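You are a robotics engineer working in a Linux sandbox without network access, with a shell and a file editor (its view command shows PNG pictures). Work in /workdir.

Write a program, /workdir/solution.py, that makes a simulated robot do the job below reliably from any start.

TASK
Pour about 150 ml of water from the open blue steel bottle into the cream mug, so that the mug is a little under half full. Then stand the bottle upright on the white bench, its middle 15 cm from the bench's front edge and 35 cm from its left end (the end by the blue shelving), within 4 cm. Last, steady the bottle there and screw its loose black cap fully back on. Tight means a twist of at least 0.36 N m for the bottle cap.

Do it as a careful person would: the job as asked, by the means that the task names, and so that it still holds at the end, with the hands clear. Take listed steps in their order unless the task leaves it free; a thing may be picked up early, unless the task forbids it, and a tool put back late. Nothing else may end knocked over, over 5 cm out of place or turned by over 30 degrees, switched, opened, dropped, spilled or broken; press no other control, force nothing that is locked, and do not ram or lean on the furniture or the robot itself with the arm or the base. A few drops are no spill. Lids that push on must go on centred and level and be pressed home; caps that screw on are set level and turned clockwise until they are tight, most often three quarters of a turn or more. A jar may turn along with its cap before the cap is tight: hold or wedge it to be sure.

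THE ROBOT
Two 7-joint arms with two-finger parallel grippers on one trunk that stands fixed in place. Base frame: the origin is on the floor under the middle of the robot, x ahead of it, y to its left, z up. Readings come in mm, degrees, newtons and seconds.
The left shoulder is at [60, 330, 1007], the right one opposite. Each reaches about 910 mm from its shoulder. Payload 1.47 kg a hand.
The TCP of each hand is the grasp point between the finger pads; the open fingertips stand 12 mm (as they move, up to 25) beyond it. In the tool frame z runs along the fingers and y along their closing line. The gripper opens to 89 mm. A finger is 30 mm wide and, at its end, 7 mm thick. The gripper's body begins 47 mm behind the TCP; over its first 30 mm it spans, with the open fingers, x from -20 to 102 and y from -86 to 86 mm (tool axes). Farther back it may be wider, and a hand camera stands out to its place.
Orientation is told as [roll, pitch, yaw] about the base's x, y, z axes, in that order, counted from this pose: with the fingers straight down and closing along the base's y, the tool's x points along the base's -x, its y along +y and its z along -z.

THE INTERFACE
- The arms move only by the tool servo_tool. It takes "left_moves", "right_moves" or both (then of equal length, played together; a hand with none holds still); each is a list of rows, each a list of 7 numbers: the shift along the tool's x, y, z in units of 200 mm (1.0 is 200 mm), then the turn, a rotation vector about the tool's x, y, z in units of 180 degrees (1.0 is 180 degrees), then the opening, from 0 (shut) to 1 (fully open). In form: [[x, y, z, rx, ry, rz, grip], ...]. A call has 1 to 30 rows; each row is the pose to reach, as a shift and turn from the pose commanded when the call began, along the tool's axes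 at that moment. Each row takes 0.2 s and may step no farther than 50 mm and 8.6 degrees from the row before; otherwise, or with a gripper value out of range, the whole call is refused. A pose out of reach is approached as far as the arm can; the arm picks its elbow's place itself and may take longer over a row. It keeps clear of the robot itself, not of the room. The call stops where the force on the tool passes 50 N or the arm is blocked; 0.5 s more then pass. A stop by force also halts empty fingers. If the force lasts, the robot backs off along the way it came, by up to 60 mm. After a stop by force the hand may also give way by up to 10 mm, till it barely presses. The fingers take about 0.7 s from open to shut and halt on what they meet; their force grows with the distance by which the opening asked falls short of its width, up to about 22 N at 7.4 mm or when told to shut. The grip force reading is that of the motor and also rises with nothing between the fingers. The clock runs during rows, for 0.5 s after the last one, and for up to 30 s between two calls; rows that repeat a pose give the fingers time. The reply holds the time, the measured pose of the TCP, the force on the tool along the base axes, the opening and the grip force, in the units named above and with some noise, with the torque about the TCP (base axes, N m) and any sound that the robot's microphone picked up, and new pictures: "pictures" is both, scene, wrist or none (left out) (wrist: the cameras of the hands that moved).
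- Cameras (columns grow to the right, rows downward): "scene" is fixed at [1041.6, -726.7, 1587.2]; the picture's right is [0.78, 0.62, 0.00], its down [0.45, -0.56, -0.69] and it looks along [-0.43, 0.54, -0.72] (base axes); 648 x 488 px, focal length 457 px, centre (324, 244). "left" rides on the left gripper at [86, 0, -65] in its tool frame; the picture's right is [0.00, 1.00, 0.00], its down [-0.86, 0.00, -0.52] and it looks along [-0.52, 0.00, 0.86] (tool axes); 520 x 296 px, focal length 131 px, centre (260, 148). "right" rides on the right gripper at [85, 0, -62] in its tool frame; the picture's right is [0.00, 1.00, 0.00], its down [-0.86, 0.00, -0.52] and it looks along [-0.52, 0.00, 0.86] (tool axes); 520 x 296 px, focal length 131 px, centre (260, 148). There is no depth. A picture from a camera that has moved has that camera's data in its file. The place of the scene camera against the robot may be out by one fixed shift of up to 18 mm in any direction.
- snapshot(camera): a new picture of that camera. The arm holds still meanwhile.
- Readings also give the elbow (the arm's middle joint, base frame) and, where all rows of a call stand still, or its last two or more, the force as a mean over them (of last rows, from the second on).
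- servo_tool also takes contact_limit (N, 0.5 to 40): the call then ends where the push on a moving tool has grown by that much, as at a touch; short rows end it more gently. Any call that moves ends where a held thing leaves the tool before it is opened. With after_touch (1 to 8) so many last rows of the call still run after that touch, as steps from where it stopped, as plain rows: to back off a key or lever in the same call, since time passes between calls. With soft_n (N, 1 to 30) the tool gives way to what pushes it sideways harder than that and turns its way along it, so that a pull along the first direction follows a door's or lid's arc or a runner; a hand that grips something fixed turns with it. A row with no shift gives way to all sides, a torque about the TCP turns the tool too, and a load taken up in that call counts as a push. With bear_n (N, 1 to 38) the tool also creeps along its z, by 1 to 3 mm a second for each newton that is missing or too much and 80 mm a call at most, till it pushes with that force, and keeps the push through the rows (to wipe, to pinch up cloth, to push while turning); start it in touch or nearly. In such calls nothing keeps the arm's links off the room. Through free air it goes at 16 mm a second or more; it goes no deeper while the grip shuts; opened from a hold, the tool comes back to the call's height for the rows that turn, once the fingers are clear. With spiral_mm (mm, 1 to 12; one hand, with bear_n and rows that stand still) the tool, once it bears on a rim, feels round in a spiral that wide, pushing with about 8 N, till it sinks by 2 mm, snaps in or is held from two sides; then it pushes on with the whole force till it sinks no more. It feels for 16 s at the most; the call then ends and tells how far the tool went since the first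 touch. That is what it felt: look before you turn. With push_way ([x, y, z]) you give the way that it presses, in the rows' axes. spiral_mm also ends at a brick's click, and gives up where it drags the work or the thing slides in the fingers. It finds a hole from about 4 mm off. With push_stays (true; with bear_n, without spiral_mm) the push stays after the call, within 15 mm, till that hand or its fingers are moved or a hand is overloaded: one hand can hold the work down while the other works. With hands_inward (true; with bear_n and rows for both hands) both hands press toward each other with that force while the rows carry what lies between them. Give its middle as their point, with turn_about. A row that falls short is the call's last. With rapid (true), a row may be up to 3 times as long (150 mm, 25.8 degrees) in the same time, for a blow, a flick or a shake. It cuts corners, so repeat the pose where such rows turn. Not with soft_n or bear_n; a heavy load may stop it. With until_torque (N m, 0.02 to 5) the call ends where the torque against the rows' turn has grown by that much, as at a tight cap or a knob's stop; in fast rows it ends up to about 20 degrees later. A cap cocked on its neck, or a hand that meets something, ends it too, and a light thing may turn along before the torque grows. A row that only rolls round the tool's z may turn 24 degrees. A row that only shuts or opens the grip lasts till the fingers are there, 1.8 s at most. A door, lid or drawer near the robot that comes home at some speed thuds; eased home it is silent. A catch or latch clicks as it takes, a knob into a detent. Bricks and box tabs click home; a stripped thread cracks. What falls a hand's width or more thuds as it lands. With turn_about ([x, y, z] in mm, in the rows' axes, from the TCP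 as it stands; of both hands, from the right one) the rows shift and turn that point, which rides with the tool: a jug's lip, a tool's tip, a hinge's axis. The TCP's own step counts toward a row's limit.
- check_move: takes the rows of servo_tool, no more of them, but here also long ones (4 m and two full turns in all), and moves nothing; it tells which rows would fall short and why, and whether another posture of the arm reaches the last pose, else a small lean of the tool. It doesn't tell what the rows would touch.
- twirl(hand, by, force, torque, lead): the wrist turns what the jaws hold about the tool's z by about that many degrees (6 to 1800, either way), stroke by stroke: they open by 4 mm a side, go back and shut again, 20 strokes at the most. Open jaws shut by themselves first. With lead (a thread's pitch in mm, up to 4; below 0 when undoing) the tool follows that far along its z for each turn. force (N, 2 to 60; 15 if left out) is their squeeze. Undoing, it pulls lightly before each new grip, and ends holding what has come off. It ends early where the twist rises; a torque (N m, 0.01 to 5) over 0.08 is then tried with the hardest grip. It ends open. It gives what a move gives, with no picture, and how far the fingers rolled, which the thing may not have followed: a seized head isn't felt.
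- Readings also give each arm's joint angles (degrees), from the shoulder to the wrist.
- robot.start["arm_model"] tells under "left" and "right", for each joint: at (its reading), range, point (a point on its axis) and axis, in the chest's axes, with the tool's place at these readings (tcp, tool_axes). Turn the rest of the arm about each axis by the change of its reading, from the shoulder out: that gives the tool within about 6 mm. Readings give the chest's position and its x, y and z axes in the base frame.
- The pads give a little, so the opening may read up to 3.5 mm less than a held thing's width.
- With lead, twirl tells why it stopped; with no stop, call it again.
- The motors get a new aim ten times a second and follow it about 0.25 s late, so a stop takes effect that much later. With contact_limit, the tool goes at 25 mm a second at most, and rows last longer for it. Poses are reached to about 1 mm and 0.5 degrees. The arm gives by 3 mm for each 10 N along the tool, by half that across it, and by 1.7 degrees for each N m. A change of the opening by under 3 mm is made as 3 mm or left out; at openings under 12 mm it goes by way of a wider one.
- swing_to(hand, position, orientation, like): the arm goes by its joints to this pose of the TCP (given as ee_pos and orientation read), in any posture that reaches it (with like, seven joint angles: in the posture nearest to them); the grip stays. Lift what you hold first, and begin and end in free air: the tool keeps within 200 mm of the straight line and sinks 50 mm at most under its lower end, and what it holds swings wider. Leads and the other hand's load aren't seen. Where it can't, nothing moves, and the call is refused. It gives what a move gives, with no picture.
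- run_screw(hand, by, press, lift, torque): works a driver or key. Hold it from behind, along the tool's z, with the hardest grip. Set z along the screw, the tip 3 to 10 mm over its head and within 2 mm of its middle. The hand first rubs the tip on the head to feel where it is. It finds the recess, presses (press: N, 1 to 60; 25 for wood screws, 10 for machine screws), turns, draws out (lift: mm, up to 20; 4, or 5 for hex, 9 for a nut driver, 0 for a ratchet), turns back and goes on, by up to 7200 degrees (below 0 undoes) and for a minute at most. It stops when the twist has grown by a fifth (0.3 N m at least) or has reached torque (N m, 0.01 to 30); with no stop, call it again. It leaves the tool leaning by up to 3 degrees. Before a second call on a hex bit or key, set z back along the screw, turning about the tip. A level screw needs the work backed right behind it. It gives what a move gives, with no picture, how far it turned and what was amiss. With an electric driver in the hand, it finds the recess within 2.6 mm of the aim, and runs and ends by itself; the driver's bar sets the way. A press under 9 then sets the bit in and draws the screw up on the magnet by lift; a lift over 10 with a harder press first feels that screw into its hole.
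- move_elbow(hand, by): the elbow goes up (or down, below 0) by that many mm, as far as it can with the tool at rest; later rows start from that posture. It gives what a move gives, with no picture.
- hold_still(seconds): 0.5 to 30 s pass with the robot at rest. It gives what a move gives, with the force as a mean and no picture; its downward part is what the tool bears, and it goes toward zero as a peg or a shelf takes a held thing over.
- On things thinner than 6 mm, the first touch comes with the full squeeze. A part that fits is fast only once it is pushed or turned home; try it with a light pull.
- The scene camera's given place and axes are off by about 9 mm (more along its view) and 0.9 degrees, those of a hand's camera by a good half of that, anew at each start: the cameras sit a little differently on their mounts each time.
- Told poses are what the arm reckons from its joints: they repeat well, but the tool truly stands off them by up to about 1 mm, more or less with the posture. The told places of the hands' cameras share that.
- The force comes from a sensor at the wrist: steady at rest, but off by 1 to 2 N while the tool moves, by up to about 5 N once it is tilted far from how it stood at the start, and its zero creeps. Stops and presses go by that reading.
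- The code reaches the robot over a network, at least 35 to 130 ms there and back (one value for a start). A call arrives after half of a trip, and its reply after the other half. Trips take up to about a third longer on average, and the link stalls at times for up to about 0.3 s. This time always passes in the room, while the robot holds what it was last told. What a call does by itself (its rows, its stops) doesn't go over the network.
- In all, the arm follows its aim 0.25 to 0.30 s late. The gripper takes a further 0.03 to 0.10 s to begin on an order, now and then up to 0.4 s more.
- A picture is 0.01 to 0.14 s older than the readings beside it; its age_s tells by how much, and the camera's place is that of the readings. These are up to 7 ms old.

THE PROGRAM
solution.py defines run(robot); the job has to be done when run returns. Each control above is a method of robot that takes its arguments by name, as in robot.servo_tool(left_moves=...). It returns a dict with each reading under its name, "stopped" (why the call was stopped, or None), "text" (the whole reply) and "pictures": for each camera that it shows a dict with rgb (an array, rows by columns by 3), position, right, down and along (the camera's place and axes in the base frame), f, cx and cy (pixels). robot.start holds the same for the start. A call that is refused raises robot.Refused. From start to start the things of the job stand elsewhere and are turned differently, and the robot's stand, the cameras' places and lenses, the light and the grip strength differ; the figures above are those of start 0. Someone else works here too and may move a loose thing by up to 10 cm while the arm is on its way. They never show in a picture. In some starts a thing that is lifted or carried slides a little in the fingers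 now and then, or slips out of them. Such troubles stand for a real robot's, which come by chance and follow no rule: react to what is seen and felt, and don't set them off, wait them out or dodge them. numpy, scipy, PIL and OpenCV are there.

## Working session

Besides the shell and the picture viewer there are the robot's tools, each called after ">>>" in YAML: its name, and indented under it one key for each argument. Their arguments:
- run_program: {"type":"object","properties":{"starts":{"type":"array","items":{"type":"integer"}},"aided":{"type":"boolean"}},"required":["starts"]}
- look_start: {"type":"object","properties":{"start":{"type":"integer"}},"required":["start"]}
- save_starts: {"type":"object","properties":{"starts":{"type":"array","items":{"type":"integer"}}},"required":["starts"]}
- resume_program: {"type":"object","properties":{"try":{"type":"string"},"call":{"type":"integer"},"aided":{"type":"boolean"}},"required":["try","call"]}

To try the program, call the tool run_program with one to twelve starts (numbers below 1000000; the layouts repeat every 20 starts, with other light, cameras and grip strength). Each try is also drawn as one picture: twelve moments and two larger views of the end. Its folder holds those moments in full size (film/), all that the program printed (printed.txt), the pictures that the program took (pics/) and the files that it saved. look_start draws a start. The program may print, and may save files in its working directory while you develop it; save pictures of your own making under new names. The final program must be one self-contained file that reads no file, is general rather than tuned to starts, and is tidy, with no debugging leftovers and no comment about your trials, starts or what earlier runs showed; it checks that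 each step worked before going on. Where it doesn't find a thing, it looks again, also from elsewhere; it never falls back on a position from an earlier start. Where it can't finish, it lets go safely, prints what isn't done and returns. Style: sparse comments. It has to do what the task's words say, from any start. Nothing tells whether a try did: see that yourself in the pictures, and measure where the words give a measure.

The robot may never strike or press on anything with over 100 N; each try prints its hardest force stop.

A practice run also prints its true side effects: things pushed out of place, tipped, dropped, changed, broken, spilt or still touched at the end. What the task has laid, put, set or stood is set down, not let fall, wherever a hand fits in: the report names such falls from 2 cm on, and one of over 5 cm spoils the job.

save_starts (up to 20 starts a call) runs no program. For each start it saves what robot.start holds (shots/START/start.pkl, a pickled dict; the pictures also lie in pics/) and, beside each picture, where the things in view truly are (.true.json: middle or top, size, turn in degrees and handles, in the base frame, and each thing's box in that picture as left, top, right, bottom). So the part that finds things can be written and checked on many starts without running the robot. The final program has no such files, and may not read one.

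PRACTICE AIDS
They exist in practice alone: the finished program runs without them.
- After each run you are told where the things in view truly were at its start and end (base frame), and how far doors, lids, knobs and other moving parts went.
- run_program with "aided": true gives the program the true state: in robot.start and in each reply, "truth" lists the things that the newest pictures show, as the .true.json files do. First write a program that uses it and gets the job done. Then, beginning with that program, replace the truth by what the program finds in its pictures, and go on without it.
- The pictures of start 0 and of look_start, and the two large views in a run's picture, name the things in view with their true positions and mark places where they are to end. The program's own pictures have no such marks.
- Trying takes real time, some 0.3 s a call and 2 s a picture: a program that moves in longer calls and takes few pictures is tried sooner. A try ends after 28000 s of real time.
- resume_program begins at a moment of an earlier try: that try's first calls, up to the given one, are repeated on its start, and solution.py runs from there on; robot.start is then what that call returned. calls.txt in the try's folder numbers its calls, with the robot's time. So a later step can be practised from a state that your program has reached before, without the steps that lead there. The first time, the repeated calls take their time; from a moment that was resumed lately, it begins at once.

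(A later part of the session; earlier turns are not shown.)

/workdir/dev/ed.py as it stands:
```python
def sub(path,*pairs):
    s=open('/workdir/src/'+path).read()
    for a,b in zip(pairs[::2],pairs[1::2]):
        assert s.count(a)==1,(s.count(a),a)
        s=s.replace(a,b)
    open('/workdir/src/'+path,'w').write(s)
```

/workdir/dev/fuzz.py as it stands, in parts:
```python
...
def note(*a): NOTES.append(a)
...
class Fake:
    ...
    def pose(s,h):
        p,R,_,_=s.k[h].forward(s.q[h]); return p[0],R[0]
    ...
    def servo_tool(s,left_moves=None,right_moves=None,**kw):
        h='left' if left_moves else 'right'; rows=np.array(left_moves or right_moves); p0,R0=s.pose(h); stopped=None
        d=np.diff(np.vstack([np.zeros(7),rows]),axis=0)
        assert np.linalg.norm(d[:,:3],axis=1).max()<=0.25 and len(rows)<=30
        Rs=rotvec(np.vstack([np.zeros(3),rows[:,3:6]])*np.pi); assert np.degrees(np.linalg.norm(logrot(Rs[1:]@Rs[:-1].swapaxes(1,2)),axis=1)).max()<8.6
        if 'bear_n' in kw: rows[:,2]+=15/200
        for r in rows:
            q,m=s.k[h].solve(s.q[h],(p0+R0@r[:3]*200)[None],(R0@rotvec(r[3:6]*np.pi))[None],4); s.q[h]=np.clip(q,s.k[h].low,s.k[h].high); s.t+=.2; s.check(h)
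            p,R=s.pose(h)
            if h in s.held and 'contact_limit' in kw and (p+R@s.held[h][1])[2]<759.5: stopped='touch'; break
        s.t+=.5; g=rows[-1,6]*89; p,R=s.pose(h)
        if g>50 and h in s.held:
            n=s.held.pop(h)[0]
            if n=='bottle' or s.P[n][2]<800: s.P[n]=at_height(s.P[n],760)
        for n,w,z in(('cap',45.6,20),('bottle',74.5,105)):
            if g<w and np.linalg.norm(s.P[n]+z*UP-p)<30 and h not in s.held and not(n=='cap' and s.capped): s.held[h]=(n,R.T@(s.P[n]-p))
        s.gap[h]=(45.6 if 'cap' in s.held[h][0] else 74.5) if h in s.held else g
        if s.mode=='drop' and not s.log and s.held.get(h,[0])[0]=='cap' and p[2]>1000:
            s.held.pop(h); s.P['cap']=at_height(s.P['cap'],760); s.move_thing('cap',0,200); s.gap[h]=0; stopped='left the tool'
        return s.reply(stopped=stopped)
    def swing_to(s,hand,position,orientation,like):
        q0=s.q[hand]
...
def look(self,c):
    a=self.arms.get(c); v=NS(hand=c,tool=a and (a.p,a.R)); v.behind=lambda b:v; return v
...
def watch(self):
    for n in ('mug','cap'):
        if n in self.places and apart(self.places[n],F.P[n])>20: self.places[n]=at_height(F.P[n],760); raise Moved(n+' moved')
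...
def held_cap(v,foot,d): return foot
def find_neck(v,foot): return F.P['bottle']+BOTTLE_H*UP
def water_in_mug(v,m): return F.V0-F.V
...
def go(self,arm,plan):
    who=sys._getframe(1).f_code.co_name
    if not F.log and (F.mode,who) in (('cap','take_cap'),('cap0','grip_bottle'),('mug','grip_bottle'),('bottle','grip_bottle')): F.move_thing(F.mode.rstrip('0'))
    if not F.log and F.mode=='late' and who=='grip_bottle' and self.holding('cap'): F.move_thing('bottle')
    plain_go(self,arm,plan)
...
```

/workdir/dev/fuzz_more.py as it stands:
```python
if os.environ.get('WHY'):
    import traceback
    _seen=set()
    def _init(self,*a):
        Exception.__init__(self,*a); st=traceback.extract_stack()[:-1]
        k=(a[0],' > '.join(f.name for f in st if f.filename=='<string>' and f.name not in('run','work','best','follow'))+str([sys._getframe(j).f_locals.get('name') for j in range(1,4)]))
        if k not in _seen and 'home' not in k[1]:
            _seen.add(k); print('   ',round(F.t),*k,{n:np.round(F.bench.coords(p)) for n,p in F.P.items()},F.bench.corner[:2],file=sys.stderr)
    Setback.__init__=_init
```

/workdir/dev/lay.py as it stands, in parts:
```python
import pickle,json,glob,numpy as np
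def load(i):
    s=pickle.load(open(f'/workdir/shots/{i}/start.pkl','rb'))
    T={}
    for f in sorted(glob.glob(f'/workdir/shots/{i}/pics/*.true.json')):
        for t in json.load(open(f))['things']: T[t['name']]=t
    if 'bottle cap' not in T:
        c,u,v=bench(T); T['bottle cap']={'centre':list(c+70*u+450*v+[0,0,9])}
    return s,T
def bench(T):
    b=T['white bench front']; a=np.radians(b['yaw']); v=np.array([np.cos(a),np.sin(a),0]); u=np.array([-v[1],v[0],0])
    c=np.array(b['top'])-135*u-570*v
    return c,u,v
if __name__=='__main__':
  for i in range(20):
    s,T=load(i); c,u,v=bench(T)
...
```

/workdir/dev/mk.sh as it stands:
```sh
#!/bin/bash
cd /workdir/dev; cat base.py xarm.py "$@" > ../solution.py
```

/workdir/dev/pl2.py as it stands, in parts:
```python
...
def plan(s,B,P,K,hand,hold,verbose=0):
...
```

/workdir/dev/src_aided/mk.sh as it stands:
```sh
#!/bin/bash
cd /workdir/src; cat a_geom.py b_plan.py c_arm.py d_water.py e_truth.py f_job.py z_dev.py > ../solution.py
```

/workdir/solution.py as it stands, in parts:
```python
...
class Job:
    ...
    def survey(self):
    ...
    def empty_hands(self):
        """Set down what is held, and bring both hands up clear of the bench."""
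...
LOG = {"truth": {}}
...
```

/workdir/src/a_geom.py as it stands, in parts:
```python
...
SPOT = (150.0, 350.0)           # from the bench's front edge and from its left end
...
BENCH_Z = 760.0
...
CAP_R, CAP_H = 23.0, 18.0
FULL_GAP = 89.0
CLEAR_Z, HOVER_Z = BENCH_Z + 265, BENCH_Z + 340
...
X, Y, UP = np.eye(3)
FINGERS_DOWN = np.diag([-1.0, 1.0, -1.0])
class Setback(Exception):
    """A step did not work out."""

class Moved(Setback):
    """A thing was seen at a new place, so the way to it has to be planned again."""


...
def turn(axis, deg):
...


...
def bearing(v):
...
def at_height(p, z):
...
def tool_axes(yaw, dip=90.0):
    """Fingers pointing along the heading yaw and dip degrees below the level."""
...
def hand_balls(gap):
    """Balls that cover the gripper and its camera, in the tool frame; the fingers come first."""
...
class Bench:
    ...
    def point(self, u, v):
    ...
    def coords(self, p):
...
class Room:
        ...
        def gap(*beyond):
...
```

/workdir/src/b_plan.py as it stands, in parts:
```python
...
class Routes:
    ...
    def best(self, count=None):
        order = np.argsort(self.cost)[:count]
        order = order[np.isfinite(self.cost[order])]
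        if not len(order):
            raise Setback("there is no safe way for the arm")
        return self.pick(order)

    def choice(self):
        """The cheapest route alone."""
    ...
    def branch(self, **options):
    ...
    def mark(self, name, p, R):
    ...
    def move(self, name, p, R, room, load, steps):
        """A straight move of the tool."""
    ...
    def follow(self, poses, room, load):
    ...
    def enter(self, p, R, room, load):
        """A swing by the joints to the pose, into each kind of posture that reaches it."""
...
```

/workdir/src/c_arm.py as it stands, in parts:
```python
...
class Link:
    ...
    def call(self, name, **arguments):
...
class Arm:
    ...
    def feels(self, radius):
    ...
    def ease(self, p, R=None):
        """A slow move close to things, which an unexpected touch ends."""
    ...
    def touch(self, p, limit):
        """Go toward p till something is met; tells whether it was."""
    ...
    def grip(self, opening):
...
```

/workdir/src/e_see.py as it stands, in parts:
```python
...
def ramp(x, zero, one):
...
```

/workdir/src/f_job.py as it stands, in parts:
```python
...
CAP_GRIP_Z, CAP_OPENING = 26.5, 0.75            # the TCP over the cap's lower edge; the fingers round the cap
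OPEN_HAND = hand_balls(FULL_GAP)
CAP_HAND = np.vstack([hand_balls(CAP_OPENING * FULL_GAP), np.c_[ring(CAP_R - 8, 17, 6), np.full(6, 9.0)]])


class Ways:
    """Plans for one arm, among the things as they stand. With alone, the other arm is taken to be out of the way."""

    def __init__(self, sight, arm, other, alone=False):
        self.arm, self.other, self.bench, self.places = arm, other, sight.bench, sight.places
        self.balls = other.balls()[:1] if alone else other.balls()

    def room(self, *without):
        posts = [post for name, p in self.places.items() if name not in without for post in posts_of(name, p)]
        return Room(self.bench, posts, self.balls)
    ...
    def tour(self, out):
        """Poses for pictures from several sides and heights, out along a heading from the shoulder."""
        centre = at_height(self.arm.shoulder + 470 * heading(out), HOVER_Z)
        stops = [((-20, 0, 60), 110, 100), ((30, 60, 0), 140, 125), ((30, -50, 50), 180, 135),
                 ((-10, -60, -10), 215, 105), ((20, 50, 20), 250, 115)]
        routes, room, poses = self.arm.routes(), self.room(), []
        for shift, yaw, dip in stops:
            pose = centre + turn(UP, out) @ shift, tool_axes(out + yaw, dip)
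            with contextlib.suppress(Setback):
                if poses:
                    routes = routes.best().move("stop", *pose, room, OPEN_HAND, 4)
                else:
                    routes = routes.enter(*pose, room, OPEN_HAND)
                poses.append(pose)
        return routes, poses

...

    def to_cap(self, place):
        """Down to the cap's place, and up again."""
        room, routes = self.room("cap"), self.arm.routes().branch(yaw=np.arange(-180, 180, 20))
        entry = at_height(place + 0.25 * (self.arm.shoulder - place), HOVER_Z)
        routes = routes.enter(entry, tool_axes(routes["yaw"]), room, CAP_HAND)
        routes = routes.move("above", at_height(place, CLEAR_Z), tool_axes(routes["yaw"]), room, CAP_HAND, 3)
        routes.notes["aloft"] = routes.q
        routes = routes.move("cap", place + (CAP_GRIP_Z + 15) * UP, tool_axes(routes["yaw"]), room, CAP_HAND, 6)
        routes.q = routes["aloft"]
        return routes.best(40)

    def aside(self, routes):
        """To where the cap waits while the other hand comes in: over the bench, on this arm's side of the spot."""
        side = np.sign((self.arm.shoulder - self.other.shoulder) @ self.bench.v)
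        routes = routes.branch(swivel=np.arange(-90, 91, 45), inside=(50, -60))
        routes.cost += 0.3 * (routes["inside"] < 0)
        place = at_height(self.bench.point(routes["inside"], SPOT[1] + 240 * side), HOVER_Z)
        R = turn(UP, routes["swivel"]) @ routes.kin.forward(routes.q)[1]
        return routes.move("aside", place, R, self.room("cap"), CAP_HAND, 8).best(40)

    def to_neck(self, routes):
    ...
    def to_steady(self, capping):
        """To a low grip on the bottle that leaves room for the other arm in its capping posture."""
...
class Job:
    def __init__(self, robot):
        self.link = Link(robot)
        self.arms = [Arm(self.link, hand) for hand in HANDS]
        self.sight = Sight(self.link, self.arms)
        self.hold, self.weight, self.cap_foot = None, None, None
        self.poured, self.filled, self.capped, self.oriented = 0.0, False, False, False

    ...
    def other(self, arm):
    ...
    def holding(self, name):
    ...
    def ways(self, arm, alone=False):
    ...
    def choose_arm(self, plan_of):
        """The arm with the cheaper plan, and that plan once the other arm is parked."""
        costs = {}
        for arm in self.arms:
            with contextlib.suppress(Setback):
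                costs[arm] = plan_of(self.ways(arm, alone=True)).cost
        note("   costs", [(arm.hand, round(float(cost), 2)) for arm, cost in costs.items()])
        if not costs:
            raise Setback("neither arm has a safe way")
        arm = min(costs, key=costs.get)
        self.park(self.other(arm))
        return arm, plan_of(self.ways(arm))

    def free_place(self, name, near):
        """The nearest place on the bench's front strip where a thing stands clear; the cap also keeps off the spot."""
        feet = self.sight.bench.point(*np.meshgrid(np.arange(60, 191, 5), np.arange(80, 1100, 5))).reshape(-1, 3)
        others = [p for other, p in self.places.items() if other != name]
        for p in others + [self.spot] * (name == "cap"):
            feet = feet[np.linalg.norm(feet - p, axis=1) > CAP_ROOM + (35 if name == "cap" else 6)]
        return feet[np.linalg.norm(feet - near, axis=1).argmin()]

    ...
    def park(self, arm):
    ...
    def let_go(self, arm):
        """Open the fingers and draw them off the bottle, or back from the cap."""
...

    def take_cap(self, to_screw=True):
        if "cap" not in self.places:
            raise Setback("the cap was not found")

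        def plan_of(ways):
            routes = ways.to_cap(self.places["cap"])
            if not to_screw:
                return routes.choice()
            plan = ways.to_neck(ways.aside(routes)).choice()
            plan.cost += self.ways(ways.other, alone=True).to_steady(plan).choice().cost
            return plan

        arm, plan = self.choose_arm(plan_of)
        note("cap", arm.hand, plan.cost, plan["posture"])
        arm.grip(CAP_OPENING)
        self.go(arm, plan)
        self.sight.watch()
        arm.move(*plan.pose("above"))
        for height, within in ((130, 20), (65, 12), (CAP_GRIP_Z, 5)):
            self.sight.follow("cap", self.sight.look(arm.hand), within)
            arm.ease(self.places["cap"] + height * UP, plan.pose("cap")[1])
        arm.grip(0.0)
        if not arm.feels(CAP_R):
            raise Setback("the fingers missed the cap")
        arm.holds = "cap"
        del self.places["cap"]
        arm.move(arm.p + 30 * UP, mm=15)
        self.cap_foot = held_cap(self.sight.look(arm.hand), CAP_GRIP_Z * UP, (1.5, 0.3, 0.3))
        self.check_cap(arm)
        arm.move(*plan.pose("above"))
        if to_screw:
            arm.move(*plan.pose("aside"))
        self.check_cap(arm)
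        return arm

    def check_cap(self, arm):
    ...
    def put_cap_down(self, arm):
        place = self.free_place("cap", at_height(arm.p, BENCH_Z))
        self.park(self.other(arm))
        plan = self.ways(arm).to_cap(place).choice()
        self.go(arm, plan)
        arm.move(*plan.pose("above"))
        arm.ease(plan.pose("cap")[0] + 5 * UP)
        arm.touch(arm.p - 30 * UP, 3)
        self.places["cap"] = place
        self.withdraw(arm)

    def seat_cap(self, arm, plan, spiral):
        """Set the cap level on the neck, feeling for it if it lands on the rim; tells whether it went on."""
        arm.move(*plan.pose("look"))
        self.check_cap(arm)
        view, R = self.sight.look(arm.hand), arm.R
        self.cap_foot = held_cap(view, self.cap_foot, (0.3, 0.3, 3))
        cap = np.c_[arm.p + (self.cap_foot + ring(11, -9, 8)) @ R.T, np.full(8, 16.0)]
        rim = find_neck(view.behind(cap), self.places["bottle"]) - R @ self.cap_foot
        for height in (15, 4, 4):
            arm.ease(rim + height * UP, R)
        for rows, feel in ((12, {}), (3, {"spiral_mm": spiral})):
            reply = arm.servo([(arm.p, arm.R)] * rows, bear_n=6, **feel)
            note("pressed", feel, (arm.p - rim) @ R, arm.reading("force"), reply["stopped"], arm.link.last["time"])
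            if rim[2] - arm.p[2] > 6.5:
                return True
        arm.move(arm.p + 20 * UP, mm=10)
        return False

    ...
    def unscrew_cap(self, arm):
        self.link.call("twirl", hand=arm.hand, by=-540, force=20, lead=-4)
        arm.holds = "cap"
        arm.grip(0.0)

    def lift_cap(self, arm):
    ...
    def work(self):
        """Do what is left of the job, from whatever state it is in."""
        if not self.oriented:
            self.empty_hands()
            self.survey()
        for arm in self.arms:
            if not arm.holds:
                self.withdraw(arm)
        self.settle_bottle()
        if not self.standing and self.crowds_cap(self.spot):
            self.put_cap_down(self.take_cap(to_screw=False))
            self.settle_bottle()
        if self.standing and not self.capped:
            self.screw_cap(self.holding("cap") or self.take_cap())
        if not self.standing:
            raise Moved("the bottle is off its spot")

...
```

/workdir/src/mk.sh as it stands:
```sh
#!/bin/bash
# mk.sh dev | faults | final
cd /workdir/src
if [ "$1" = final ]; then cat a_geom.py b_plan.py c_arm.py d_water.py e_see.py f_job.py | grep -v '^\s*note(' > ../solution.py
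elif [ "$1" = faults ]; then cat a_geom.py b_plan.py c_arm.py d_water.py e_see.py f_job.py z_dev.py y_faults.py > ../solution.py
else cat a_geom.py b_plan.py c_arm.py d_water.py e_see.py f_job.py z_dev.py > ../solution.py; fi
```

```bash
cd /workdir; PYTHONPATH=/workdir/dev python3 - <<'E'
from ed import sub
sub('f_job.py','''        entry = at_height(place + 0.25 * (self.arm.shoulder - place), HOVER_Z)
        routes = routes.enter(entry, tool_axes(routes["yaw"]), room, CAP_HAND)
        routes = routes.move("above", at_height(place, CLEAR_Z), tool_axes(routes["yaw"]), room, CAP_HAND, 3)
        routes.notes["aloft"] = routes.q
        routes = routes.move("cap", place + (CAP_GRIP_Z + 15) * UP, tool_axes(routes["yaw"]), room, CAP_HAND, 6)
''','''        inward = self.arm.shoulder - place
        routes = routes.enter(at_height(place + 0.25 * inward, HOVER_Z), tool_axes(routes["yaw"]), room, CAP_HAND)
        routes = routes.branch(short=(0, 0.06, 0.12))
        routes.cost += 2 * routes["short"]
        above = at_height(place + routes["short"][:, None] * inward, CLEAR_Z)
        routes = routes.move("above", above, tool_axes(routes["yaw"]), room, CAP_HAND, 3)
        routes.notes["aloft"] = routes.q
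        for name, height in (("over", 130), ("cap", CAP_GRIP_Z + 15)):
            routes = routes.move(name, place + height * UP, tool_axes(routes["yaw"]), room, CAP_HAND, 3)
''',
'''inside=(50, -60))
        routes.cost += 0.3 * (routes["inside"] < 0)
''','''inside=(120, 50, -60))
        routes.cost += 0.5 * ramp(routes["inside"], 120, -60)
''',
'''np.arange(60, 191, 5)''','''np.arange(60, SPOT[0] + 1, 5)''',
'''        self.check_cap(arm)
        arm.move(*plan.pose("above"))
''','''        self.check_cap(arm)
        arm.move(*plan.pose("over"))
        arm.move(*plan.pose("above"))
''',
'''self.free_place("cap", at_height(arm.p, BENCH_Z))''','''self.free_place("cap", self.spot + 0.1 * (arm.shoulder - self.spot))''',
'''        arm.move(*plan.pose("above"))
        arm.ease(plan.pose("cap")[0] + 5 * UP)
''','''        arm.move(*plan.pose("above"))
        arm.move(*plan.pose("over"))
        arm.ease(plan.pose("cap")[0] + 5 * UP)
''')
E
cd dev; export OMP_NUM_THREADS=1; (timeout 570 python3 fuzz.py cap,cap0 20 50 > /tmp/f0.txt 2>&1 & timeout 570 python3 fuzz.py drop 40 85 > /tmp/f1.txt 2>&1; wait); cat /tmp/f0.txt /tmp/f1.txt | awk '{print $1,$2}' | sort | uniq -c; cat /tmp/f0.txt /tmp/f1.txt | grep  "^BAD\|gap (-\|Error\|way\|short" | cut -c1-220
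```

```text
      1 BAD cap
      1 BAD cap0
      4 BAD drop
     29 ok cap
     26 ok cap0
     41 ok drop
BAD cap 47 [('cap', [124.0, 461.0])] ml 148 t 409 gap (15, 'mug', 81) cpu 11 {'neither arm has a safe way': 6} [0.5, 1.2, 0.3]
BAD cap0 34 [('cap', [153.0, 502.0])] ml 149 t 358 gap (15, 'mug', 83) cpu 12 {'neither arm has a safe way': 6} [0.6, 0.3]
BAD drop 41 [('cap', [166.0, 584.0])] ml 148 t 428 gap (15, 'mug', 78) cpu 12 {'the left arm was stopped: left the tool': 1, 'neither arm has a safe way': 6} [0.5, 0.6]
BAD drop 66 [('cap', [117.0, 626.0])] ml 148 t 426 gap (15, 'mug', 80) cpu 11 {'the left arm was stopped: left the tool': 1, 'neither arm has a safe way': 6} [0.9, 0.8]
BAD drop 78 [('cap', [149.0, 559.0])] ml 148 t 414 gap (15, 'mug', 75) cpu 12 {'the left arm was stopped: left the tool': 1, 'neither arm has a safe way': 6} [0.4, 1.1]
BAD drop 84 [('cap', [69.0, 630.0])] ml 148 t 428 gap (14, 'mug', 65) cpu 10 {'the left arm was stopped: left the tool': 1, 'neither arm has a safe way': 6} [1.0, 1.1]
```

```bash
cd /workdir/dev; export OMP_NUM_THREADS=1 WHY=1; sed -i "s/k=(a\[0\],' > '/k=(a[0]+str(F.t>200),' > '/" fuzz_more.py; (for a in "cap 47 48" "cap0 34 35" "drop 41 42"; do python3 fuzz.py $a; done > /tmp/f0.txt 2>&1 & for a in "drop 66 67" "drop 78 79" "drop 84 85"; do python3 fuzz.py $a; done > /tmp/f1.txt 2>&1; wait); cat /tmp/f0.txt /tmp/f1.txt | grep "armTrue\|^BAD" | sed 's/array//g; s/there is no safe way for the armTrue take_cap > choose_arm > plan_of//' | cut -c1-200
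```

```text
    207  > to_cap > move[None, None, 'cap'] {'bottle': ([150., 340.]), 'cap': ([124., 461.]), 'mug': ([200., 520.])} [550. 600.]
    207  > to_cap > move[None, None, 'above'] {'bottle': ([150., 340.]), 'cap': ([124., 461.]), 'mug': ([200., 520.])} [550. 600.]
BAD cap 47 [('cap', [124.0, 461.0])] ml 148 t 409 gap (15, 'mug', 81) cpu 12 {'neither arm has a safe way': 6} [0.5, 1.2, 0.3]
    203  > to_cap > move[None, None, 'cap'] {'bottle': ([150., 350.]), 'cap': ([153., 502.]), 'mug': ([ 97., 572.])} [500. 550.]
BAD cap0 34 [('cap', [153.0, 502.0])] ml 149 t 358 gap (15, 'mug', 83) cpu 12 {'neither arm has a safe way': 6} [0.6, 0.3]
    230  > to_cap > move[None, None, 'over'] {'bottle': ([150., 350.]), 'cap': ([166., 584.]), 'mug': ([162., 930.])} [500. 500.]
    230  > to_neck > move[None, None, 'look'] {'bottle': ([150., 350.]), 'cap': ([166., 584.]), 'mug': ([162., 930.])} [500. 500.]
BAD drop 41 [('cap', [166.0, 584.0])] ml 148 t 428 gap (15, 'mug', 78) cpu 12 {'the left arm was stopped: left the tool': 1, 'neither arm has a safe way': 6} [0.5, 0.6]
    222  > to_cap > move[None, None, 'over'] {'bottle': ([150., 350.]), 'cap': ([117., 626.]), 'mug': ([166., 719.])} [500. 500.]
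    222  > to_neck > move[None, None, 'look'] {'bottle': ([150., 350.]), 'cap': ([117., 626.]), 'mug': ([166., 719.])} [500. 500.]
BAD drop 66 [('cap', [117.0, 626.0])] ml 148 t 426 gap (15, 'mug', 80) cpu 12 {'the left arm was stopped: left the tool': 1, 'neither arm has a safe way': 6} [0.9, 0.8]
    220  > to_cap > move[None, None, 'over'] {'bottle': ([150., 350.]), 'cap': ([149., 559.]), 'mug': ([138., 806.])} [550. 500.]
    220  > to_neck > move[None, None, 'look'] {'bottle': ([150., 350.]), 'cap': ([149., 559.]), 'mug': ([138., 806.])} [550. 500.]
BAD drop 78 [('cap', [149.0, 559.0])] ml 148 t 414 gap (15, 'mug', 75) cpu 12 {'the left arm was stopped: left the tool': 1, 'neither arm has a safe way': 6} [0.4, 1.1]
    224  > to_cap > move[None, None, 'over'] {'bottle': ([150., 350.]), 'cap': ([ 69., 630.]), 'mug': ([129., 701.])} [550. 500.]
    224  > to_cap > move[None, None, 'cap'] {'bottle': ([150., 350.]), 'cap': ([ 69., 630.]), 'mug': ([129., 701.])} [550. 500.]
BAD drop 84 [('cap', [69.0, 630.0])] ml 148 t 428 gap (14, 'mug', 65) cpu 10 {'the left arm was stopped: left the tool': 1, 'neither arm has a safe way': 6} [1.0, 1.1]
```

```bash
cd /workdir; PYTHONPATH=/workdir/dev python3 - <<'E'
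from ed import sub
sub('a_geom.py','''class Moved(Setback):''','''class NoWay(Setback):
    """No safe motion was found."""


class Moved(Setback):''')
sub('b_plan.py','''raise Setback("there is no safe way for the arm")''','''raise NoWay("there is no safe way for the arm")''')
s=open('/workdir/src/f_job.py').read()
a,b=s.index('    def to_cap(self, place):'),s.index('    def aside(self, routes):')
s=s[:a]+'''    def to_cap(self, places, dips=(90,)):
        """Down to the cap at the first place in reach, with the fingers as upright as may be, and up again."""
        room, shoulder = self.room("cap"), self.arm.shoulder
        routes = self.arm.routes().branch(yaw=np.arange(-180, 180, 20), dip=dips, which=range(len(places)))
        routes.cost += routes["which"] + np.abs(routes["dip"] - 90) / 15
        R = tool_axes(routes["yaw"], routes["dip"])
        p = at_cap(np.array(places)[routes["which"].astype(int)], R)
        routes.mark("cap", p, R)
        routes = routes.enter(at_height(p + 0.25 * (shoulder - p), HOVER_Z), R, room, CAP_HAND)
        routes = routes.branch(short=(0, 0.06, 0.12))
        routes.cost += 2 * routes["short"]
        p, R = routes.pose("cap")
        routes = routes.move("above", at_height(p + routes["short"][:, None] * (shoulder - p), CLEAR_Z), R,
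                             room, CAP_HAND, 3)
        routes.notes["aloft"] = routes.q
        for name, height in (("over", 105), ("near", 15)):
            p, R = routes.pose("cap")
            routes = routes.move(name, p + height * UP, R, room, CAP_HAND, 3)
        routes.q = routes["aloft"]
        return routes.best(40)

    def to_meeting(self, middle, R, rolls):
        """In along the fingers to the cap's middle in mid-air."""
        room, routes = self.room(), self.arm.routes().branch(roll=rolls)
        routes = routes.enter(middle - 110 * R[:, 2], R @ turn(UP, routes["roll"]), room, CAP_HAND)
        p = middle - (CAP_GRIP_Z - CAP_H / 2) * R[:, 2]
        return routes.move("meeting", p, routes.pose("entry")[1], room, hand_balls(CAP_OPENING * FULL_GAP), 3)

'''+s[b:]
a,b=s.index('    def take_cap(self, to_screw=True):'),s.index('    def seat_cap(')
s=s[:a]+'''    def take_cap(self, arm, plan):
        """Down in steps, looking at each. A cap that lies upside down is turned over and put down again."""
        note("cap", arm.hand, plan.cost, plan["posture"], plan["dip"])
        arm.grip(CAP_OPENING)
        self.go(arm, plan)
        self.sight.watch()
        arm.move(*plan.pose("above"))
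        R, self.cap_dip = plan.pose("cap")[1], plan["dip"]
        for above, within in ((105, 20), (40, 12), (0, 5)):
            view = self.sight.look(arm.hand)
            self.sight.follow("cap", view, within)
            arm.ease(at_cap(self.places["cap"], R) + above * UP, R)
        self.grip_cap(arm)
        place = self.places.pop("cap")
        arm.move(arm.p + 30 * UP, mm=15)
        if self.cap_dip == 90:
            self.cap_foot = held_cap(self.sight.look(arm.hand), CAP_GRIP_Z * UP, (1.5, 0.3, 0.3))
        for name in ("over", "above"):
            self.check_cap(arm)
            arm.move(*plan.pose(name))
        if self.cap_dip == 90 and upside_down(view, place):
            self.put_cap_down(self.hand_over(arm))
            raise Moved("the cap lay upside down")

    def grip_cap(self, arm):
        arm.grip(0.0)
        arm.holds = "cap"
        self.check_cap(arm)

    def check_cap(self, arm):
        if not arm.feels(CAP_R):
            arm.holds = None
            raise Setback("the cap is not in the fingers")

    def hand_over(self, arm):
        """The other hand takes the cap from its far side, fingers crosswise; returns that hand."""
        taker, bench = self.other(arm), self.sight.bench
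        middle = at_height(bench.point(90, bench.coords(np.zeros(3))[1]), HOVER_Z)
        across = tool_axes(bearing(taker.shoulder - arm.shoulder), 0)
        offer = self.ways(arm).to_meeting(middle, across, range(0, 360, 45)).choice()
        self.go(arm, offer)
        arm.move(*offer.pose("meeting"))
        middle = arm.p + arm.R @ (self.cap_foot - CAP_H / 2 * UP)
        plan = self.ways(taker).to_meeting(middle, arm.R @ FINGERS_DOWN, (-90, 90)).choice()
        note("meeting", offer.cost, offer["roll"], plan.cost, plan["roll"], self.cap_foot)
        taker.grip(CAP_OPENING)
        self.go(taker, plan)
        taker.ease(*plan.pose("meeting"))
        self.grip_cap(taker)
        arm.holds = None
        arm.grip(CAP_OPENING)
        arm.move(*offer.pose("entry"), mm=15)
        return taker

    def put_cap_down(self, arm):
        self.park(self.other(arm))
        places = [self.free_place("cap", self.spot + share * (arm.shoulder - self.spot)) for share in (0.1, 0.4, 0.7)]
        plan = self.ways(arm).to_cap(places, [self.cap_dip]).choice()
        self.go(arm, plan)
        for name in ("above", "over"):
            arm.move(*plan.pose(name))
        arm.ease(plan.pose("cap")[0] + 20 * UP)
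        self.check_cap(arm)
        arm.touch(arm.p - 30 * UP, 3)
        self.places["cap"] = places[int(plan["which"])]
        self.let_go(arm)
        for name in ("over", "above", "entry"):
            arm.move(*plan.pose(name))

    def shift_cap(self):
        arm, plan = self.choose_arm(lambda ways: ways.to_cap([self.places["cap"]], (90, 120, 65)).choice())
        self.take_cap(arm, plan)
        self.put_cap_down(arm)

    def fetch_cap(self):
        """Into the hand that is to screw it on; if that hand can't get at it, it is shifted first."""
        def plan_of(ways):
            plan = ways.to_neck(ways.aside(ways.to_cap([self.places["cap"]]))).choice()
            plan.cost += self.ways(ways.other, alone=True).to_steady(plan).choice().cost
            return plan

        if "cap" not in self.places:
            raise Setback("the cap was not found")
        try:
            arm, plan = self.choose_arm(plan_of)
        except NoWay:
            self.shift_cap()
            arm, plan = self.choose_arm(plan_of)
        self.take_cap(arm, plan)
        arm.move(*plan.pose("aside"))
        self.check_cap(arm)
        return arm

'''+s[b:]
open('/workdir/src/f_job.py','w').write(s)
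sub('f_job.py','''class Ways:
''','''def at_cap(place, R):
    """The TCP that has the pads on a cap's sides and the fingertips just off the bench."""
    return place + (CAP_GRIP_Z - 20 + 15 * np.abs(R[..., 2, :1])) * UP - 20 * R[..., 2]


class Ways:
''',
'''            self.put_cap_down(self.take_cap(to_screw=False))
''','''            self.shift_cap()
''','''self.holding("cap") or self.take_cap()''','''self.holding("cap") or self.fetch_cap()''',
'''        self.hold, self.weight, self.cap_foot = None, None, None
''','''        self.hold = self.weight = self.cap_foot = self.cap_dip = None
''',
'''            with contextlib.suppress(Setback):
                costs[arm]''','''            with contextlib.suppress(NoWay):
                costs[arm]''',
'''raise Setback("neither arm''','''raise NoWay("neither arm''',
'''            with contextlib.suppress(Setback):
                if poses:''','''            with contextlib.suppress(NoWay):
                if poses:''',
'''        self.link.call("twirl", hand=arm.hand, by=-540, force=20, lead=-4)
        arm.holds = "cap"
        arm.grip(0.0)
''','''        self.link.call("twirl", hand=arm.hand, by=-540, force=20, lead=-4)
        self.grip_cap(arm)
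''')
sub('e_see.py','''def find_neck(''','''def upside_down(view, foot):
    return False


def find_neck(''')
E
cd dev; python3 - <<'E'
s=open('fuzz.py').read()
s=s.replace("def find_neck(v,foot)","def upside_down(v,foot): return F.up<0\ndef find_neck(v,foot)")
s=s.replace("s.held[h]=(n,R.T@(s.P[n]-p))\n","s.held[h]=(n,R.T@(s.P[n]-p))\n        if g<45 and h not in s.held and abs(R[2,2])<0.5:\n            for o in list(s.held):\n                po,Ro=s.pose(o)\n                if s.held[o][0]=='cap' and np.linalg.norm(po+35*Ro[:,2]-p)<8: s.held[h]=('cap',26.5*UP); s.up*=-1\n")
s=s.replace("s.gap[h]=0; stopped=","s.up=s.rng.choice([-1,1]); s.log.append(int(s.up)); s.gap[h]=0; stopped=")
s=s.replace("s.up=1\n","s.up=-1 if mode=='flip' else 1\n")
open('fuzz.py','w').write(s)
E
export OMP_NUM_THREADS=1; unset WHY; (timeout 570 python3 fuzz.py flip 0 20 > /tmp/f0.txt 2>&1 & (for a in "cap 47 48" "cap0 34 35" "drop 41 42" "drop 66 67" "drop 78 79" "drop 84 85"; do python3 fuzz.py $a; done > /tmp/f1.txt 2>&1); wait); cat /tmp/f0.txt /tmp/f1.txt | cut -c1-200
```

```text
BAD flip 0 [] ml 149 t 599 gap (15, 'mug', 79) cpu 24 {'the cap lay upside down': 6} [0.5, 0.8, 0.5, 0.7, 0.6, 0.8, 0.8]
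BAD flip 1 [] ml 148 t 599 gap (15, 'mug', 78) cpu 24 {'the cap lay upside down': 6} [0.5, 0.6, 0.6, 0.6, 0.6, 0.6, 0.6]
BAD flip 2 [] ml 148 t 600 gap (15, 'mug', 80) cpu 26 {'the cap lay upside down': 6} [0.5, 0.8, 0.4, 0.4, 0.4, 0.4, 0.4]
BAD flip 3 [] ml 148 t 602 gap (15, 'mug', 80) cpu 26 {'the cap lay upside down': 6} [0.5, 0.8, 0.5, 0.5, 0.5, 0.5, 0.5]
BAD flip 4 [] ml 148 t 615 gap (14, 'mug', 65) cpu 24 {'the cap lay upside down': 6} [1.0, 1.1, 1.1, 1.0, 1.0, 1.0, 1.0]
BAD flip 5 [] ml 148 t 618 gap (15, 'mug', 85) cpu 24 {'the cap lay upside down': 6} [1.1, 1.0, 0.9, 0.9, 0.9, 0.9, 0.9]
BAD flip 6 [] ml 148 t 596 gap (15, 'mug', 80) cpu 24 {'the cap lay upside down': 6} [0.9, 0.8, 0.5, 0.7, 0.6, 0.6, 0.7]
BAD flip 7 [] ml 149 t 615 gap (8, 'mug', 256) cpu 24 {'the cap lay upside down': 6} [0.5, 1.2, 1.1, 1.3, 1.3, 1.3, 1.3]
BAD flip 8 [] ml 148 t 598 gap (15, 'mug', 79) cpu 23 {'the cap lay upside down': 6} [0.5, 0.8, 0.4, 0.4, 0.4, 0.4, 0.4]
BAD flip 9 [] ml 148 t 621 gap (15, 'mug', 82) cpu 20 {'the cap lay upside down': 6} [1.0, 0.5, 0.6, 0.6, 0.6, 0.6, 0.6]
BAD flip 10 [] ml 148 t 598 gap (15, 'mug', 78) cpu 25 {'the cap lay upside down': 6} [0.4, 0.8, 0.5, 0.5, 0.5, 0.5, 0.5]
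BAD flip 11 [] ml 148 t 596 gap (15, 'mug', 79) cpu 23 {'the cap lay upside down': 6} [0.5, 0.8, 0.5, 0.6, 0.5, 0.6, 0.5]
BAD flip 12 [] ml 148 t 605 gap (15, 'mug', 81) cpu 24 {'the cap lay upside down': 6} [0.5, 0.8, 0.5, 0.5, 0.5, 0.5, 0.5]
BAD flip 13 [] ml 148 t 601 gap (12, 'mug', 72) cpu 23 {'the cap lay upside down': 6} [1.7, 0.7, 0.5, 0.7, 0.6, 0.7, 0.7]
BAD flip 14 [] ml 148 t 598 gap (1, 'mug', 253) cpu 24 {'the cap lay upside down': 6} [0.6, 0.8, 2.0, 2.0, 2.0, 2.0, 2.0]
BAD flip 15 [] ml 148 t 577 gap (15, 'mug', 78) cpu 22 {'the cap lay upside down': 6} [0.5, 0.8, 0.6, 0.6, 0.6, 0.6, 0.6]
BAD flip 16 [] ml 149 t 608 gap (15, 'mug', 74) cpu 22 {'the cap lay upside down': 6} [0.9, 0.9, 0.6, 0.6, 0.6, 0.6, 0.6]
BAD flip 17 [] ml 148 t 601 gap (15, 'mug', 82) cpu 26 {'the cap lay upside down': 6} [0.9, 0.8, 0.4, 0.4, 0.4, 0.4, 0.4]
BAD flip 18 [] ml 148 t 610 gap (15, 'mug', 75) cpu 26 {'the cap lay upside down': 6} [0.4, 1.1, 1.1, 1.0, 1.0, 1.0, 1.0]
BAD flip 19 [] ml 148 t 593 gap (15, 'mug', 82) cpu 23 {'the cap lay upside down': 6} [0.4, 0.8, 0.5, 0.6, 0.6, 0.6, 0.6]
BAD cap 47 [('cap', [124.0, 461.0])] ml 148 t 409 gap (15, 'mug', 81) cpu 17 {'neither arm has a safe way': 6} [0.5, 1.2, 0.3]
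BAD cap0 34 [('cap', [153.0, 502.0])] ml 149 t 358 gap (15, 'mug', 83) cpu 20 {'neither arm has a safe way': 6} [0.6, 0.3]
BAD drop 41 [('cap', [166.0, 584.0]), -1] ml 148 t 653 gap (15, 'mug', 78) cpu 27 {'the left arm was stopped: left the tool': 1, 'the cap lay upside down': 6} [0.5, 0.6, 0.2, 0.6, 0.6, 0.6, 0.6, 0.6]
BAD drop 66 [('cap', [117.0, 626.0]), -1] ml 148 t 642 gap (5, 'mug', 238) cpu 27 {'the left arm was stopped: left the tool': 1, 'the cap lay upside down': 6} [0.9, 0.8, 0.8, 0.7, 0.6, 0.7, 0.7, 0.7]
ok  drop 78 [('cap', [149.0, 559.0]), 1] ml 148 t 338 gap (8, 'bottle', 313) cpu 14 {'the left arm was stopped: left the tool': 1} [0.4, 1.1, 0.6, 1.0]
BAD drop 84 [('cap', [69.0, 630.0]), 1] ml 148 t 428 gap (14, 'mug', 65) cpu 18 {'the left arm was stopped: left the tool': 1, 'neither arm has a safe way': 6} [1.0, 1.1]
```

```bash
cd /workdir; PYTHONPATH=/workdir/dev python3 - <<'E'
from ed import sub
sub('f_job.py','''OPEN_HAND = hand_balls(FULL_GAP)
CAP_HAND = np.vstack([hand_balls(CAP_OPENING * FULL_GAP), np.c_''','''OPEN_HAND, CAP_FINGERS = hand_balls(FULL_GAP), hand_balls(CAP_OPENING * FULL_GAP)
CAP_HAND = np.vstack([CAP_FINGERS, np.c_''',
'''p + height * UP, R, room, CAP_HAND, 3)''','''p + height * UP, R, room, CAP_FINGERS, 3)''',
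'''room, hand_balls(CAP_OPENING * FULL_GAP), 3)''','''room, CAP_FINGERS, 3)''')
E
cd dev; sed -i "s/and not(n=='cap' and s.capped): s.held/and not(n=='cap' and (s.capped or abs(R[2,2])<0.5)): s.held/" fuzz.py
export OMP_NUM_THREADS=1; unset WHY; (timeout 570 python3 fuzz.py flip 0 14 > /tmp/f0.txt 2>&1 & (for a in "flip 14 20" "cap 47 48" "cap0 34 35" "drop 41 42" "drop 66 67" "drop 84 85"; do python3 fuzz.py $a; done > /tmp/f1.txt 2>&1); wait); cat /tmp/f0.txt /tmp/f1.txt | sed "s/{'the cap lay upside down': 1}/flipped/" | cut -c1-150
```

```text
ok  flip 0 [] ml 149 t 310 gap (8, 'bottle', 285) cpu 10 flipped [0.5, 0.8, 0.5]
ok  flip 1 [] ml 148 t 316 gap (8, 'bottle', 293) cpu 10 flipped [0.5, 0.6, 0.6]
ok  flip 2 [] ml 148 t 309 gap (8, 'bottle', 285) cpu 10 flipped [0.5, 0.7, 0.4]
ok  flip 3 [] ml 148 t 311 gap (8, 'bottle', 287) cpu 10 flipped [0.5, 0.8, 0.5]
ok  flip 4 [] ml 148 t 323 gap (8, 'bottle', 298) cpu 9 flipped [1.0, 1.1, 1.1]
ok  flip 5 [] ml 148 t 324 gap (8, 'bottle', 299) cpu 9 flipped [1.1, 1.0, 0.8]
ok  flip 6 [] ml 148 t 306 gap (8, 'bottle', 282) cpu 9 flipped [0.9, 0.7, 0.4]
ok  flip 7 [] ml 149 t 313 gap (8, 'bottle', 290) cpu 10 flipped [0.5, 1.2, 1.1]
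ok  flip 8 [] ml 148 t 307 gap (8, 'bottle', 283) cpu 11 flipped [0.5, 0.8, 0.4]
ok  flip 9 [] ml 148 t 329 gap (8, 'bottle', 305) cpu 9 flipped [1.0, 0.5, 0.6]
ok  flip 10 [] ml 148 t 309 gap (8, 'bottle', 284) cpu 10 flipped [0.4, 0.8, 0.5]
ok  flip 11 [] ml 148 t 309 gap (8, 'bottle', 284) cpu 10 flipped [0.5, 0.8, 0.5]
ok  flip 12 [] ml 148 t 314 gap (8, 'bottle', 289) cpu 10 flipped [0.5, 0.7, 0.5]
ok  flip 13 [] ml 148 t 317 gap (8, 'bottle', 293) cpu 10 flipped [1.7, 0.7, 0.5]
ok  flip 14 [] ml 148 t 315 gap (1, 'mug', 252) cpu 10 flipped [0.6, 0.7, 2.0]
ok  flip 15 [] ml 148 t 306 gap (8, 'bottle', 282) cpu 10 flipped [0.5, 0.8, 0.6]
ok  flip 16 [] ml 149 t 306 gap (8, 'bottle', 282) cpu 9 flipped [0.9, 0.8, 0.5]
ok  flip 17 [] ml 148 t 310 gap (8, 'bottle', 286) cpu 11 flipped [0.9, 0.7, 0.4]
ok  flip 18 [] ml 148 t 314 gap (8, 'bottle', 290) cpu 10 flipped [0.4, 1.1, 1.1]
ok  flip 19 [] ml 148 t 316 gap (8, 'bottle', 291) cpu 10 flipped [0.4, 0.7, 0.5]
ok  cap 47 [('cap', [124.0, 461.0])] ml 148 t 285 gap (1, 'mug', 227) cpu 10  [0.5, 1.2, 0.3, 2.4]
ok  cap0 34 [('cap', [153.0, 502.0])] ml 149 t 277 gap (4, 'bottle', 184) cpu 14  [0.6, 0.3, 3.5, 0.5]
ok  drop 41 [('cap', [166.0, 584.0]), -1] ml 148 t 365 gap (8, 'bottle', 340) cpu 13 {'the left arm was stopped: left the tool': 1, 'the cap lay upsid
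ok  drop 66 [('cap', [117.0, 626.0]), -1] ml 148 t 367 gap (4, 'mug', 237) cpu 13 {'the left arm was stopped: left the tool': 1, 'the cap lay upside d
ok  drop 84 [('cap', [69.0, 630.0]), 1] ml 148 t 342 gap (8, 'bottle', 317) cpu 12 {'the left arm was stopped: left the tool': 1} [1.0, 1.1, 2.4, 1.0]
```

```bash
cd /workdir; cat > src/x_flip.py <<'E'


def run(robot):
    job = Job(robot)
    job.survey()
    for dip, flip in ((90, True), (90, True), (120, False), (65, False)):
        globals()["upside_down"] = lambda view, foot: flip
        try:
            arm, plan = job.choose_arm(lambda ways: ways.to_cap([job.places["cap"]], (dip,)).choice())
            job.take_cap(arm, plan)
            job.put_cap_down(arm)
        except Moved as e:
            print("moved", e)
        except Setback as e:
            print("setback", e)
            job.empty_hands()
            job.survey()
        t = LOG["truth"]["bottle cap"]
        print(dip, flip, round(job.link.last["time"]))
E
src/mk.sh dev; cat src/x_flip.py >> solution.py; python3 -c "import solution"
```

```text
(no output)
```

>>> run_program:
  starts: [3004,3007,3016,3001,3013,3014]
  aided: true

```text
start 3004: the program crashed; ended at 99 s after 69 calls; force stops 0; side effects: none; picture: runs/023_start3004/film.png
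truly, at the start (base frame, mm): steel water bottle middle [775.0, -38.0, 866.0], turned -87.0 degrees; mug middle [677.0, -182.0, 807.0], turned 96.0 degrees; white bench front top [685.0, -70.0, 760.0], turned -90.0 degrees
truly, at the end (base frame, mm): steel water bottle middle [775.0, -38.0, 866.0], turned -87.0 degrees; mug middle [677.0, -182.0, 807.0], turned 96.0 degrees; white bench front top [685.0, -70.0, 760.0], turned -90.0 degrees; bottle cap middle [671.0, 186.0, 770.0], turned 123.0 degrees; sponge middle [858.0, 290.0, 776.0]; nail brush middle [855.0, 150.0, 777.0], turned -66.0 degrees; detector test piece middle [890.0, 420.0, 764.0], turned -10.0 degrees; sticker backing card middle [865.0, 10.0, 761.0], turned -90.0 degrees
truly, parts that move: detector switch slides from 0 (shut) to 16 (open) mm: 0 at the start, 0 to 0 on the way, 0 at the end
setback the right arm took another posture
Traceback (most recent call last):
  File "solution.py", line 1832, in run
    job.take_cap(arm, plan)
    ~~~~~~~~~~~~^^^^^^^^^^^
  File "solution.py", line 1574, in take_cap
    self.put_cap_down(self.hand_over(arm))
                      ~~~~~~~~~~~~~~^^^^^
  File "solution.py", line 1599, in hand_over
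    self.go(taker, plan)
    ~~~~~~~^^^^^^^^^^^^^
  File "solution.py", line 1372, in go
    arm.swing(plan["posture"])
    ~~~~~~~~~^^^^^^^^^^^^^^^^^
  File "solution.py", line 493, in swing
    raise Setback(f"the {self.hand} arm took another posture")
<run_path>.Setback: the right arm took another posture

During handling of the above exception, another exception occurred:

Traceback (most recent call last):
  File "solution.py", line 1838, in run
    job.empty_hands()
    ~~~~~~~~~~~~~~~^^
  File "solution.py", line 1724, in empty_hands
    self.put_cap_down(self.holding("cap"))
    ~~~~~~~~~~~~~~~~~^^^^^^^^^^^^^^^^^^^^^
  File "solution.py", line 1613, in put_cap_down
    arm.move(*plan.pose(name))
    ~~~~~~~~^^^^^^^^^^^^^^^^^^
  File "solution.py", line 450, in move
    self.follow(self.line(p, self.R if R is None else R, mm, deg))
    ~~~~~~~~~~~^^^^^^^^^^^^^^^^^^^^^^^^^^^^^^^^^^^^^^^^^^^^^^^^^^^
  File "solution.py", line 436, in follow
    raise Setback(f"the {self.hand} arm was stopped: {stopped}")
<run_path>.Setback: the left arm was stopped: stopped in row 6 (left hand): the held thing left the tool; the commanded pose is now the measured one

start 3007: the program ran to its end; ended at 385 s after 261 calls; force stops 0; side effects: none; picture: runs/023_start3007/film.png
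truly, at the start (base frame, mm): steel water bottle middle [592.0, -77.0, 866.0], turned -163.0 degrees; mug middle [756.0, 98.0, 807.0], turned 71.0 degrees; white bench front top [685.0, 30.0, 760.0], turned -90.0 degrees
truly, at the end (base frame, mm): steel water bottle middle [592.0, -77.0, 866.0], turned -163.0 degrees; mug middle [756.0, 98.0, 807.0], turned 71.0 degrees; white bench front top [685.0, 30.0, 760.0], turned -90.0 degrees; bottle cap middle [615.0, 376.0, 769.0], turned -156.0 degrees
truly, parts that move: detector switch slides from 0 (shut) to 16 (open) mm: 0 at the start, 0 to 0 on the way, 0 at the end; boot tongue turns from 0 (shut) to 75 (open) degrees: -0 at the start, -0 to -0 on the way, -0 at the end
setback the left arm took another posture
90 True 139
setback the right arm took another posture
90 True 249
setback the left arm was stopped: stopped in row 6 (left hand): the held thing left the tool; the commanded pose is now the measured one
120 False 332
65 False 385

start 3016: the program ran to its end; ended at 429 s after 271 calls; force stops 0; side effects: bottle/cap on the floor; picture: runs/023_start3016/film.png
truly, at the start (base frame, mm): steel water bottle middle [334.0, -383.0, 866.0], turned -134.0 degrees; mug middle [142.0, -794.0, 807.0], turned -161.0 degrees; white bench front top [400.0, -428.0, 760.0], turned -135.0 degrees; bottle cap middle [438.0, -297.0, 769.0], turned -135.0 degrees
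truly, at the end (base frame, mm): steel water bottle middle [334.0, -383.0, 866.0], turned -134.0 degrees; mug middle [142.0, -794.0, 807.0], turned -161.0 degrees; white bench front top [400.0, -428.0, 760.0], turned -135.0 degrees; boot tongue middle [376.0, -776.0, 868.0], turned to -0.0 degrees (shut 0.0, open 75.0); pen middle [495.0, -580.0, 765.0], turned -55.0 degrees; boot upper middle [381.0, -777.0, 827.0], turned -131.0 degrees; sticker backing card middle [583.0, -498.0, 761.0], turned -135.0 degrees; bundle ticket middle [598.0, -703.0, 760.0], turned -45.0 degrees
truly, parts that move: boot tongue turns from 0 (shut) to 75 (open) degrees: -0 at the start, -0 to -0 on the way, -0 at the end; detector switch slides from 0 (shut) to 16 (open) mm: 0 at the start, 0 to 0 on the way, 0 at the end; count key slides from 0 (shut) to 6 (open) mm: -0 at the start, -0 to -0 on the way, -0 at the end; zero key slides from 0 (shut) to 6 (open) mm: -0 at the start, -0 to -0 on the way, -0 at the end
moved the cap lay upside down
90 True 117
moved the cap lay upside down
90 True 201
120 False 248
setback the right arm was stopped: stopped in row 4 (right hand): the held thing left the tool; the commanded pose is now the measured one
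65 False 424

start 3001: the program ran to its end; ended at 335 s after 223 calls; force stops 0; side effects: none; picture: runs/023_start3001/film.png
truly, at the start (base frame, mm): steel water bottle middle [618.0, -125.0, 866.0], turned -135.0 degrees; mug middle [681.0, -431.0, 807.0], turned -3.0 degrees; white bench front top [635.0, -70.0, 760.0], turned -90.0 degrees; bottle cap middle [570.0, 50.0, 769.0], turned -90.0 degrees
truly, at the end (base frame, mm): steel water bottle middle [618.0, -125.0, 866.0], turned -135.0 degrees; mug middle [681.0, -431.0, 807.0], turned -3.0 degrees; white bench front top [635.0, -70.0, 760.0], turned -90.0 degrees; bottle cap middle [567.0, 276.0, 769.0], turned -150.0 degrees
truly, parts that move: boot tongue turns from 0 (shut) to 75 (open) degrees: -0 at the start, -0 to -0 on the way, -0 at the end; detector switch slides from 0 (shut) to 16 (open) mm: 0 at the start, 0 to 0 on the way, 0 at the end
setback the left arm took another posture
90 True 134
setback the right arm took another posture
90 True 240
120 False 290
65 False 335

start 3013: the program ran to its end; ended at 321 s after 213 calls; force stops 0; side effects: none; picture: runs/023_start3013/film.png
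truly, at the start (base frame, mm): steel water bottle middle [633.0, -191.0, 866.0], turned -10.0 degrees; mug middle [509.0, -178.0, 807.0], turned -4.0 degrees; white bench front top [585.0, -70.0, 760.0], turned -90.0 degrees
truly, at the end (base frame, mm): steel water bottle middle [633.0, -191.0, 866.0], turned -10.0 degrees; mug middle [509.0, -178.0, 807.0], turned -4.0 degrees; white bench front top [585.0, -70.0, 760.0], turned -90.0 degrees; bottle cap middle [516.0, 274.0, 769.0], turned 81.0 degrees
truly, parts that move: detector switch slides from 0 (shut) to 16 (open) mm: 0 at the start, 0 to 0 on the way, 0 at the end; boot tongue turns from 0 (shut) to 75 (open) degrees: -0 at the start, -0 to -0 on the way, -0 at the end
setback the left arm took another posture
90 True 136
setback the left arm took another posture
90 True 228
120 False 277
65 False 321

start 3014: the program ran to its end; ended at 353 s after 222 calls; force stops 0; side effects: none; picture: runs/023_start3014/film.png
truly, at the start (base frame, mm): steel water bottle middle [575.0, 231.0, 866.0], turned -155.0 degrees; mug middle [613.0, -12.0, 807.0], turned 31.0 degrees; white bench front top [635.0, -20.0, 760.0], turned -90.0 degrees; bottle cap middle [570.0, 100.0, 769.0], turned -90.0 degrees
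truly, at the end (base frame, mm): steel water bottle middle [575.0, 231.0, 866.0], turned -155.0 degrees; mug middle [613.0, -12.0, 807.0], turned 31.0 degrees; white bench front top [635.0, -20.0, 760.0], turned -90.0 degrees; bottle cap middle [645.0, 367.0, 769.0], turned -169.0 degrees; sponge middle [808.0, 340.0, 776.0]
truly, parts that move: detector switch slides from 0 (shut) to 16 (open) mm: 0 at the start, 0 to 0 on the way, 0 at the end
setback swing_to was refused: it found no way there; nothing moved
90 True 149
setback the left arm took another posture
90 True 247
120 False 303
65 False 353
```

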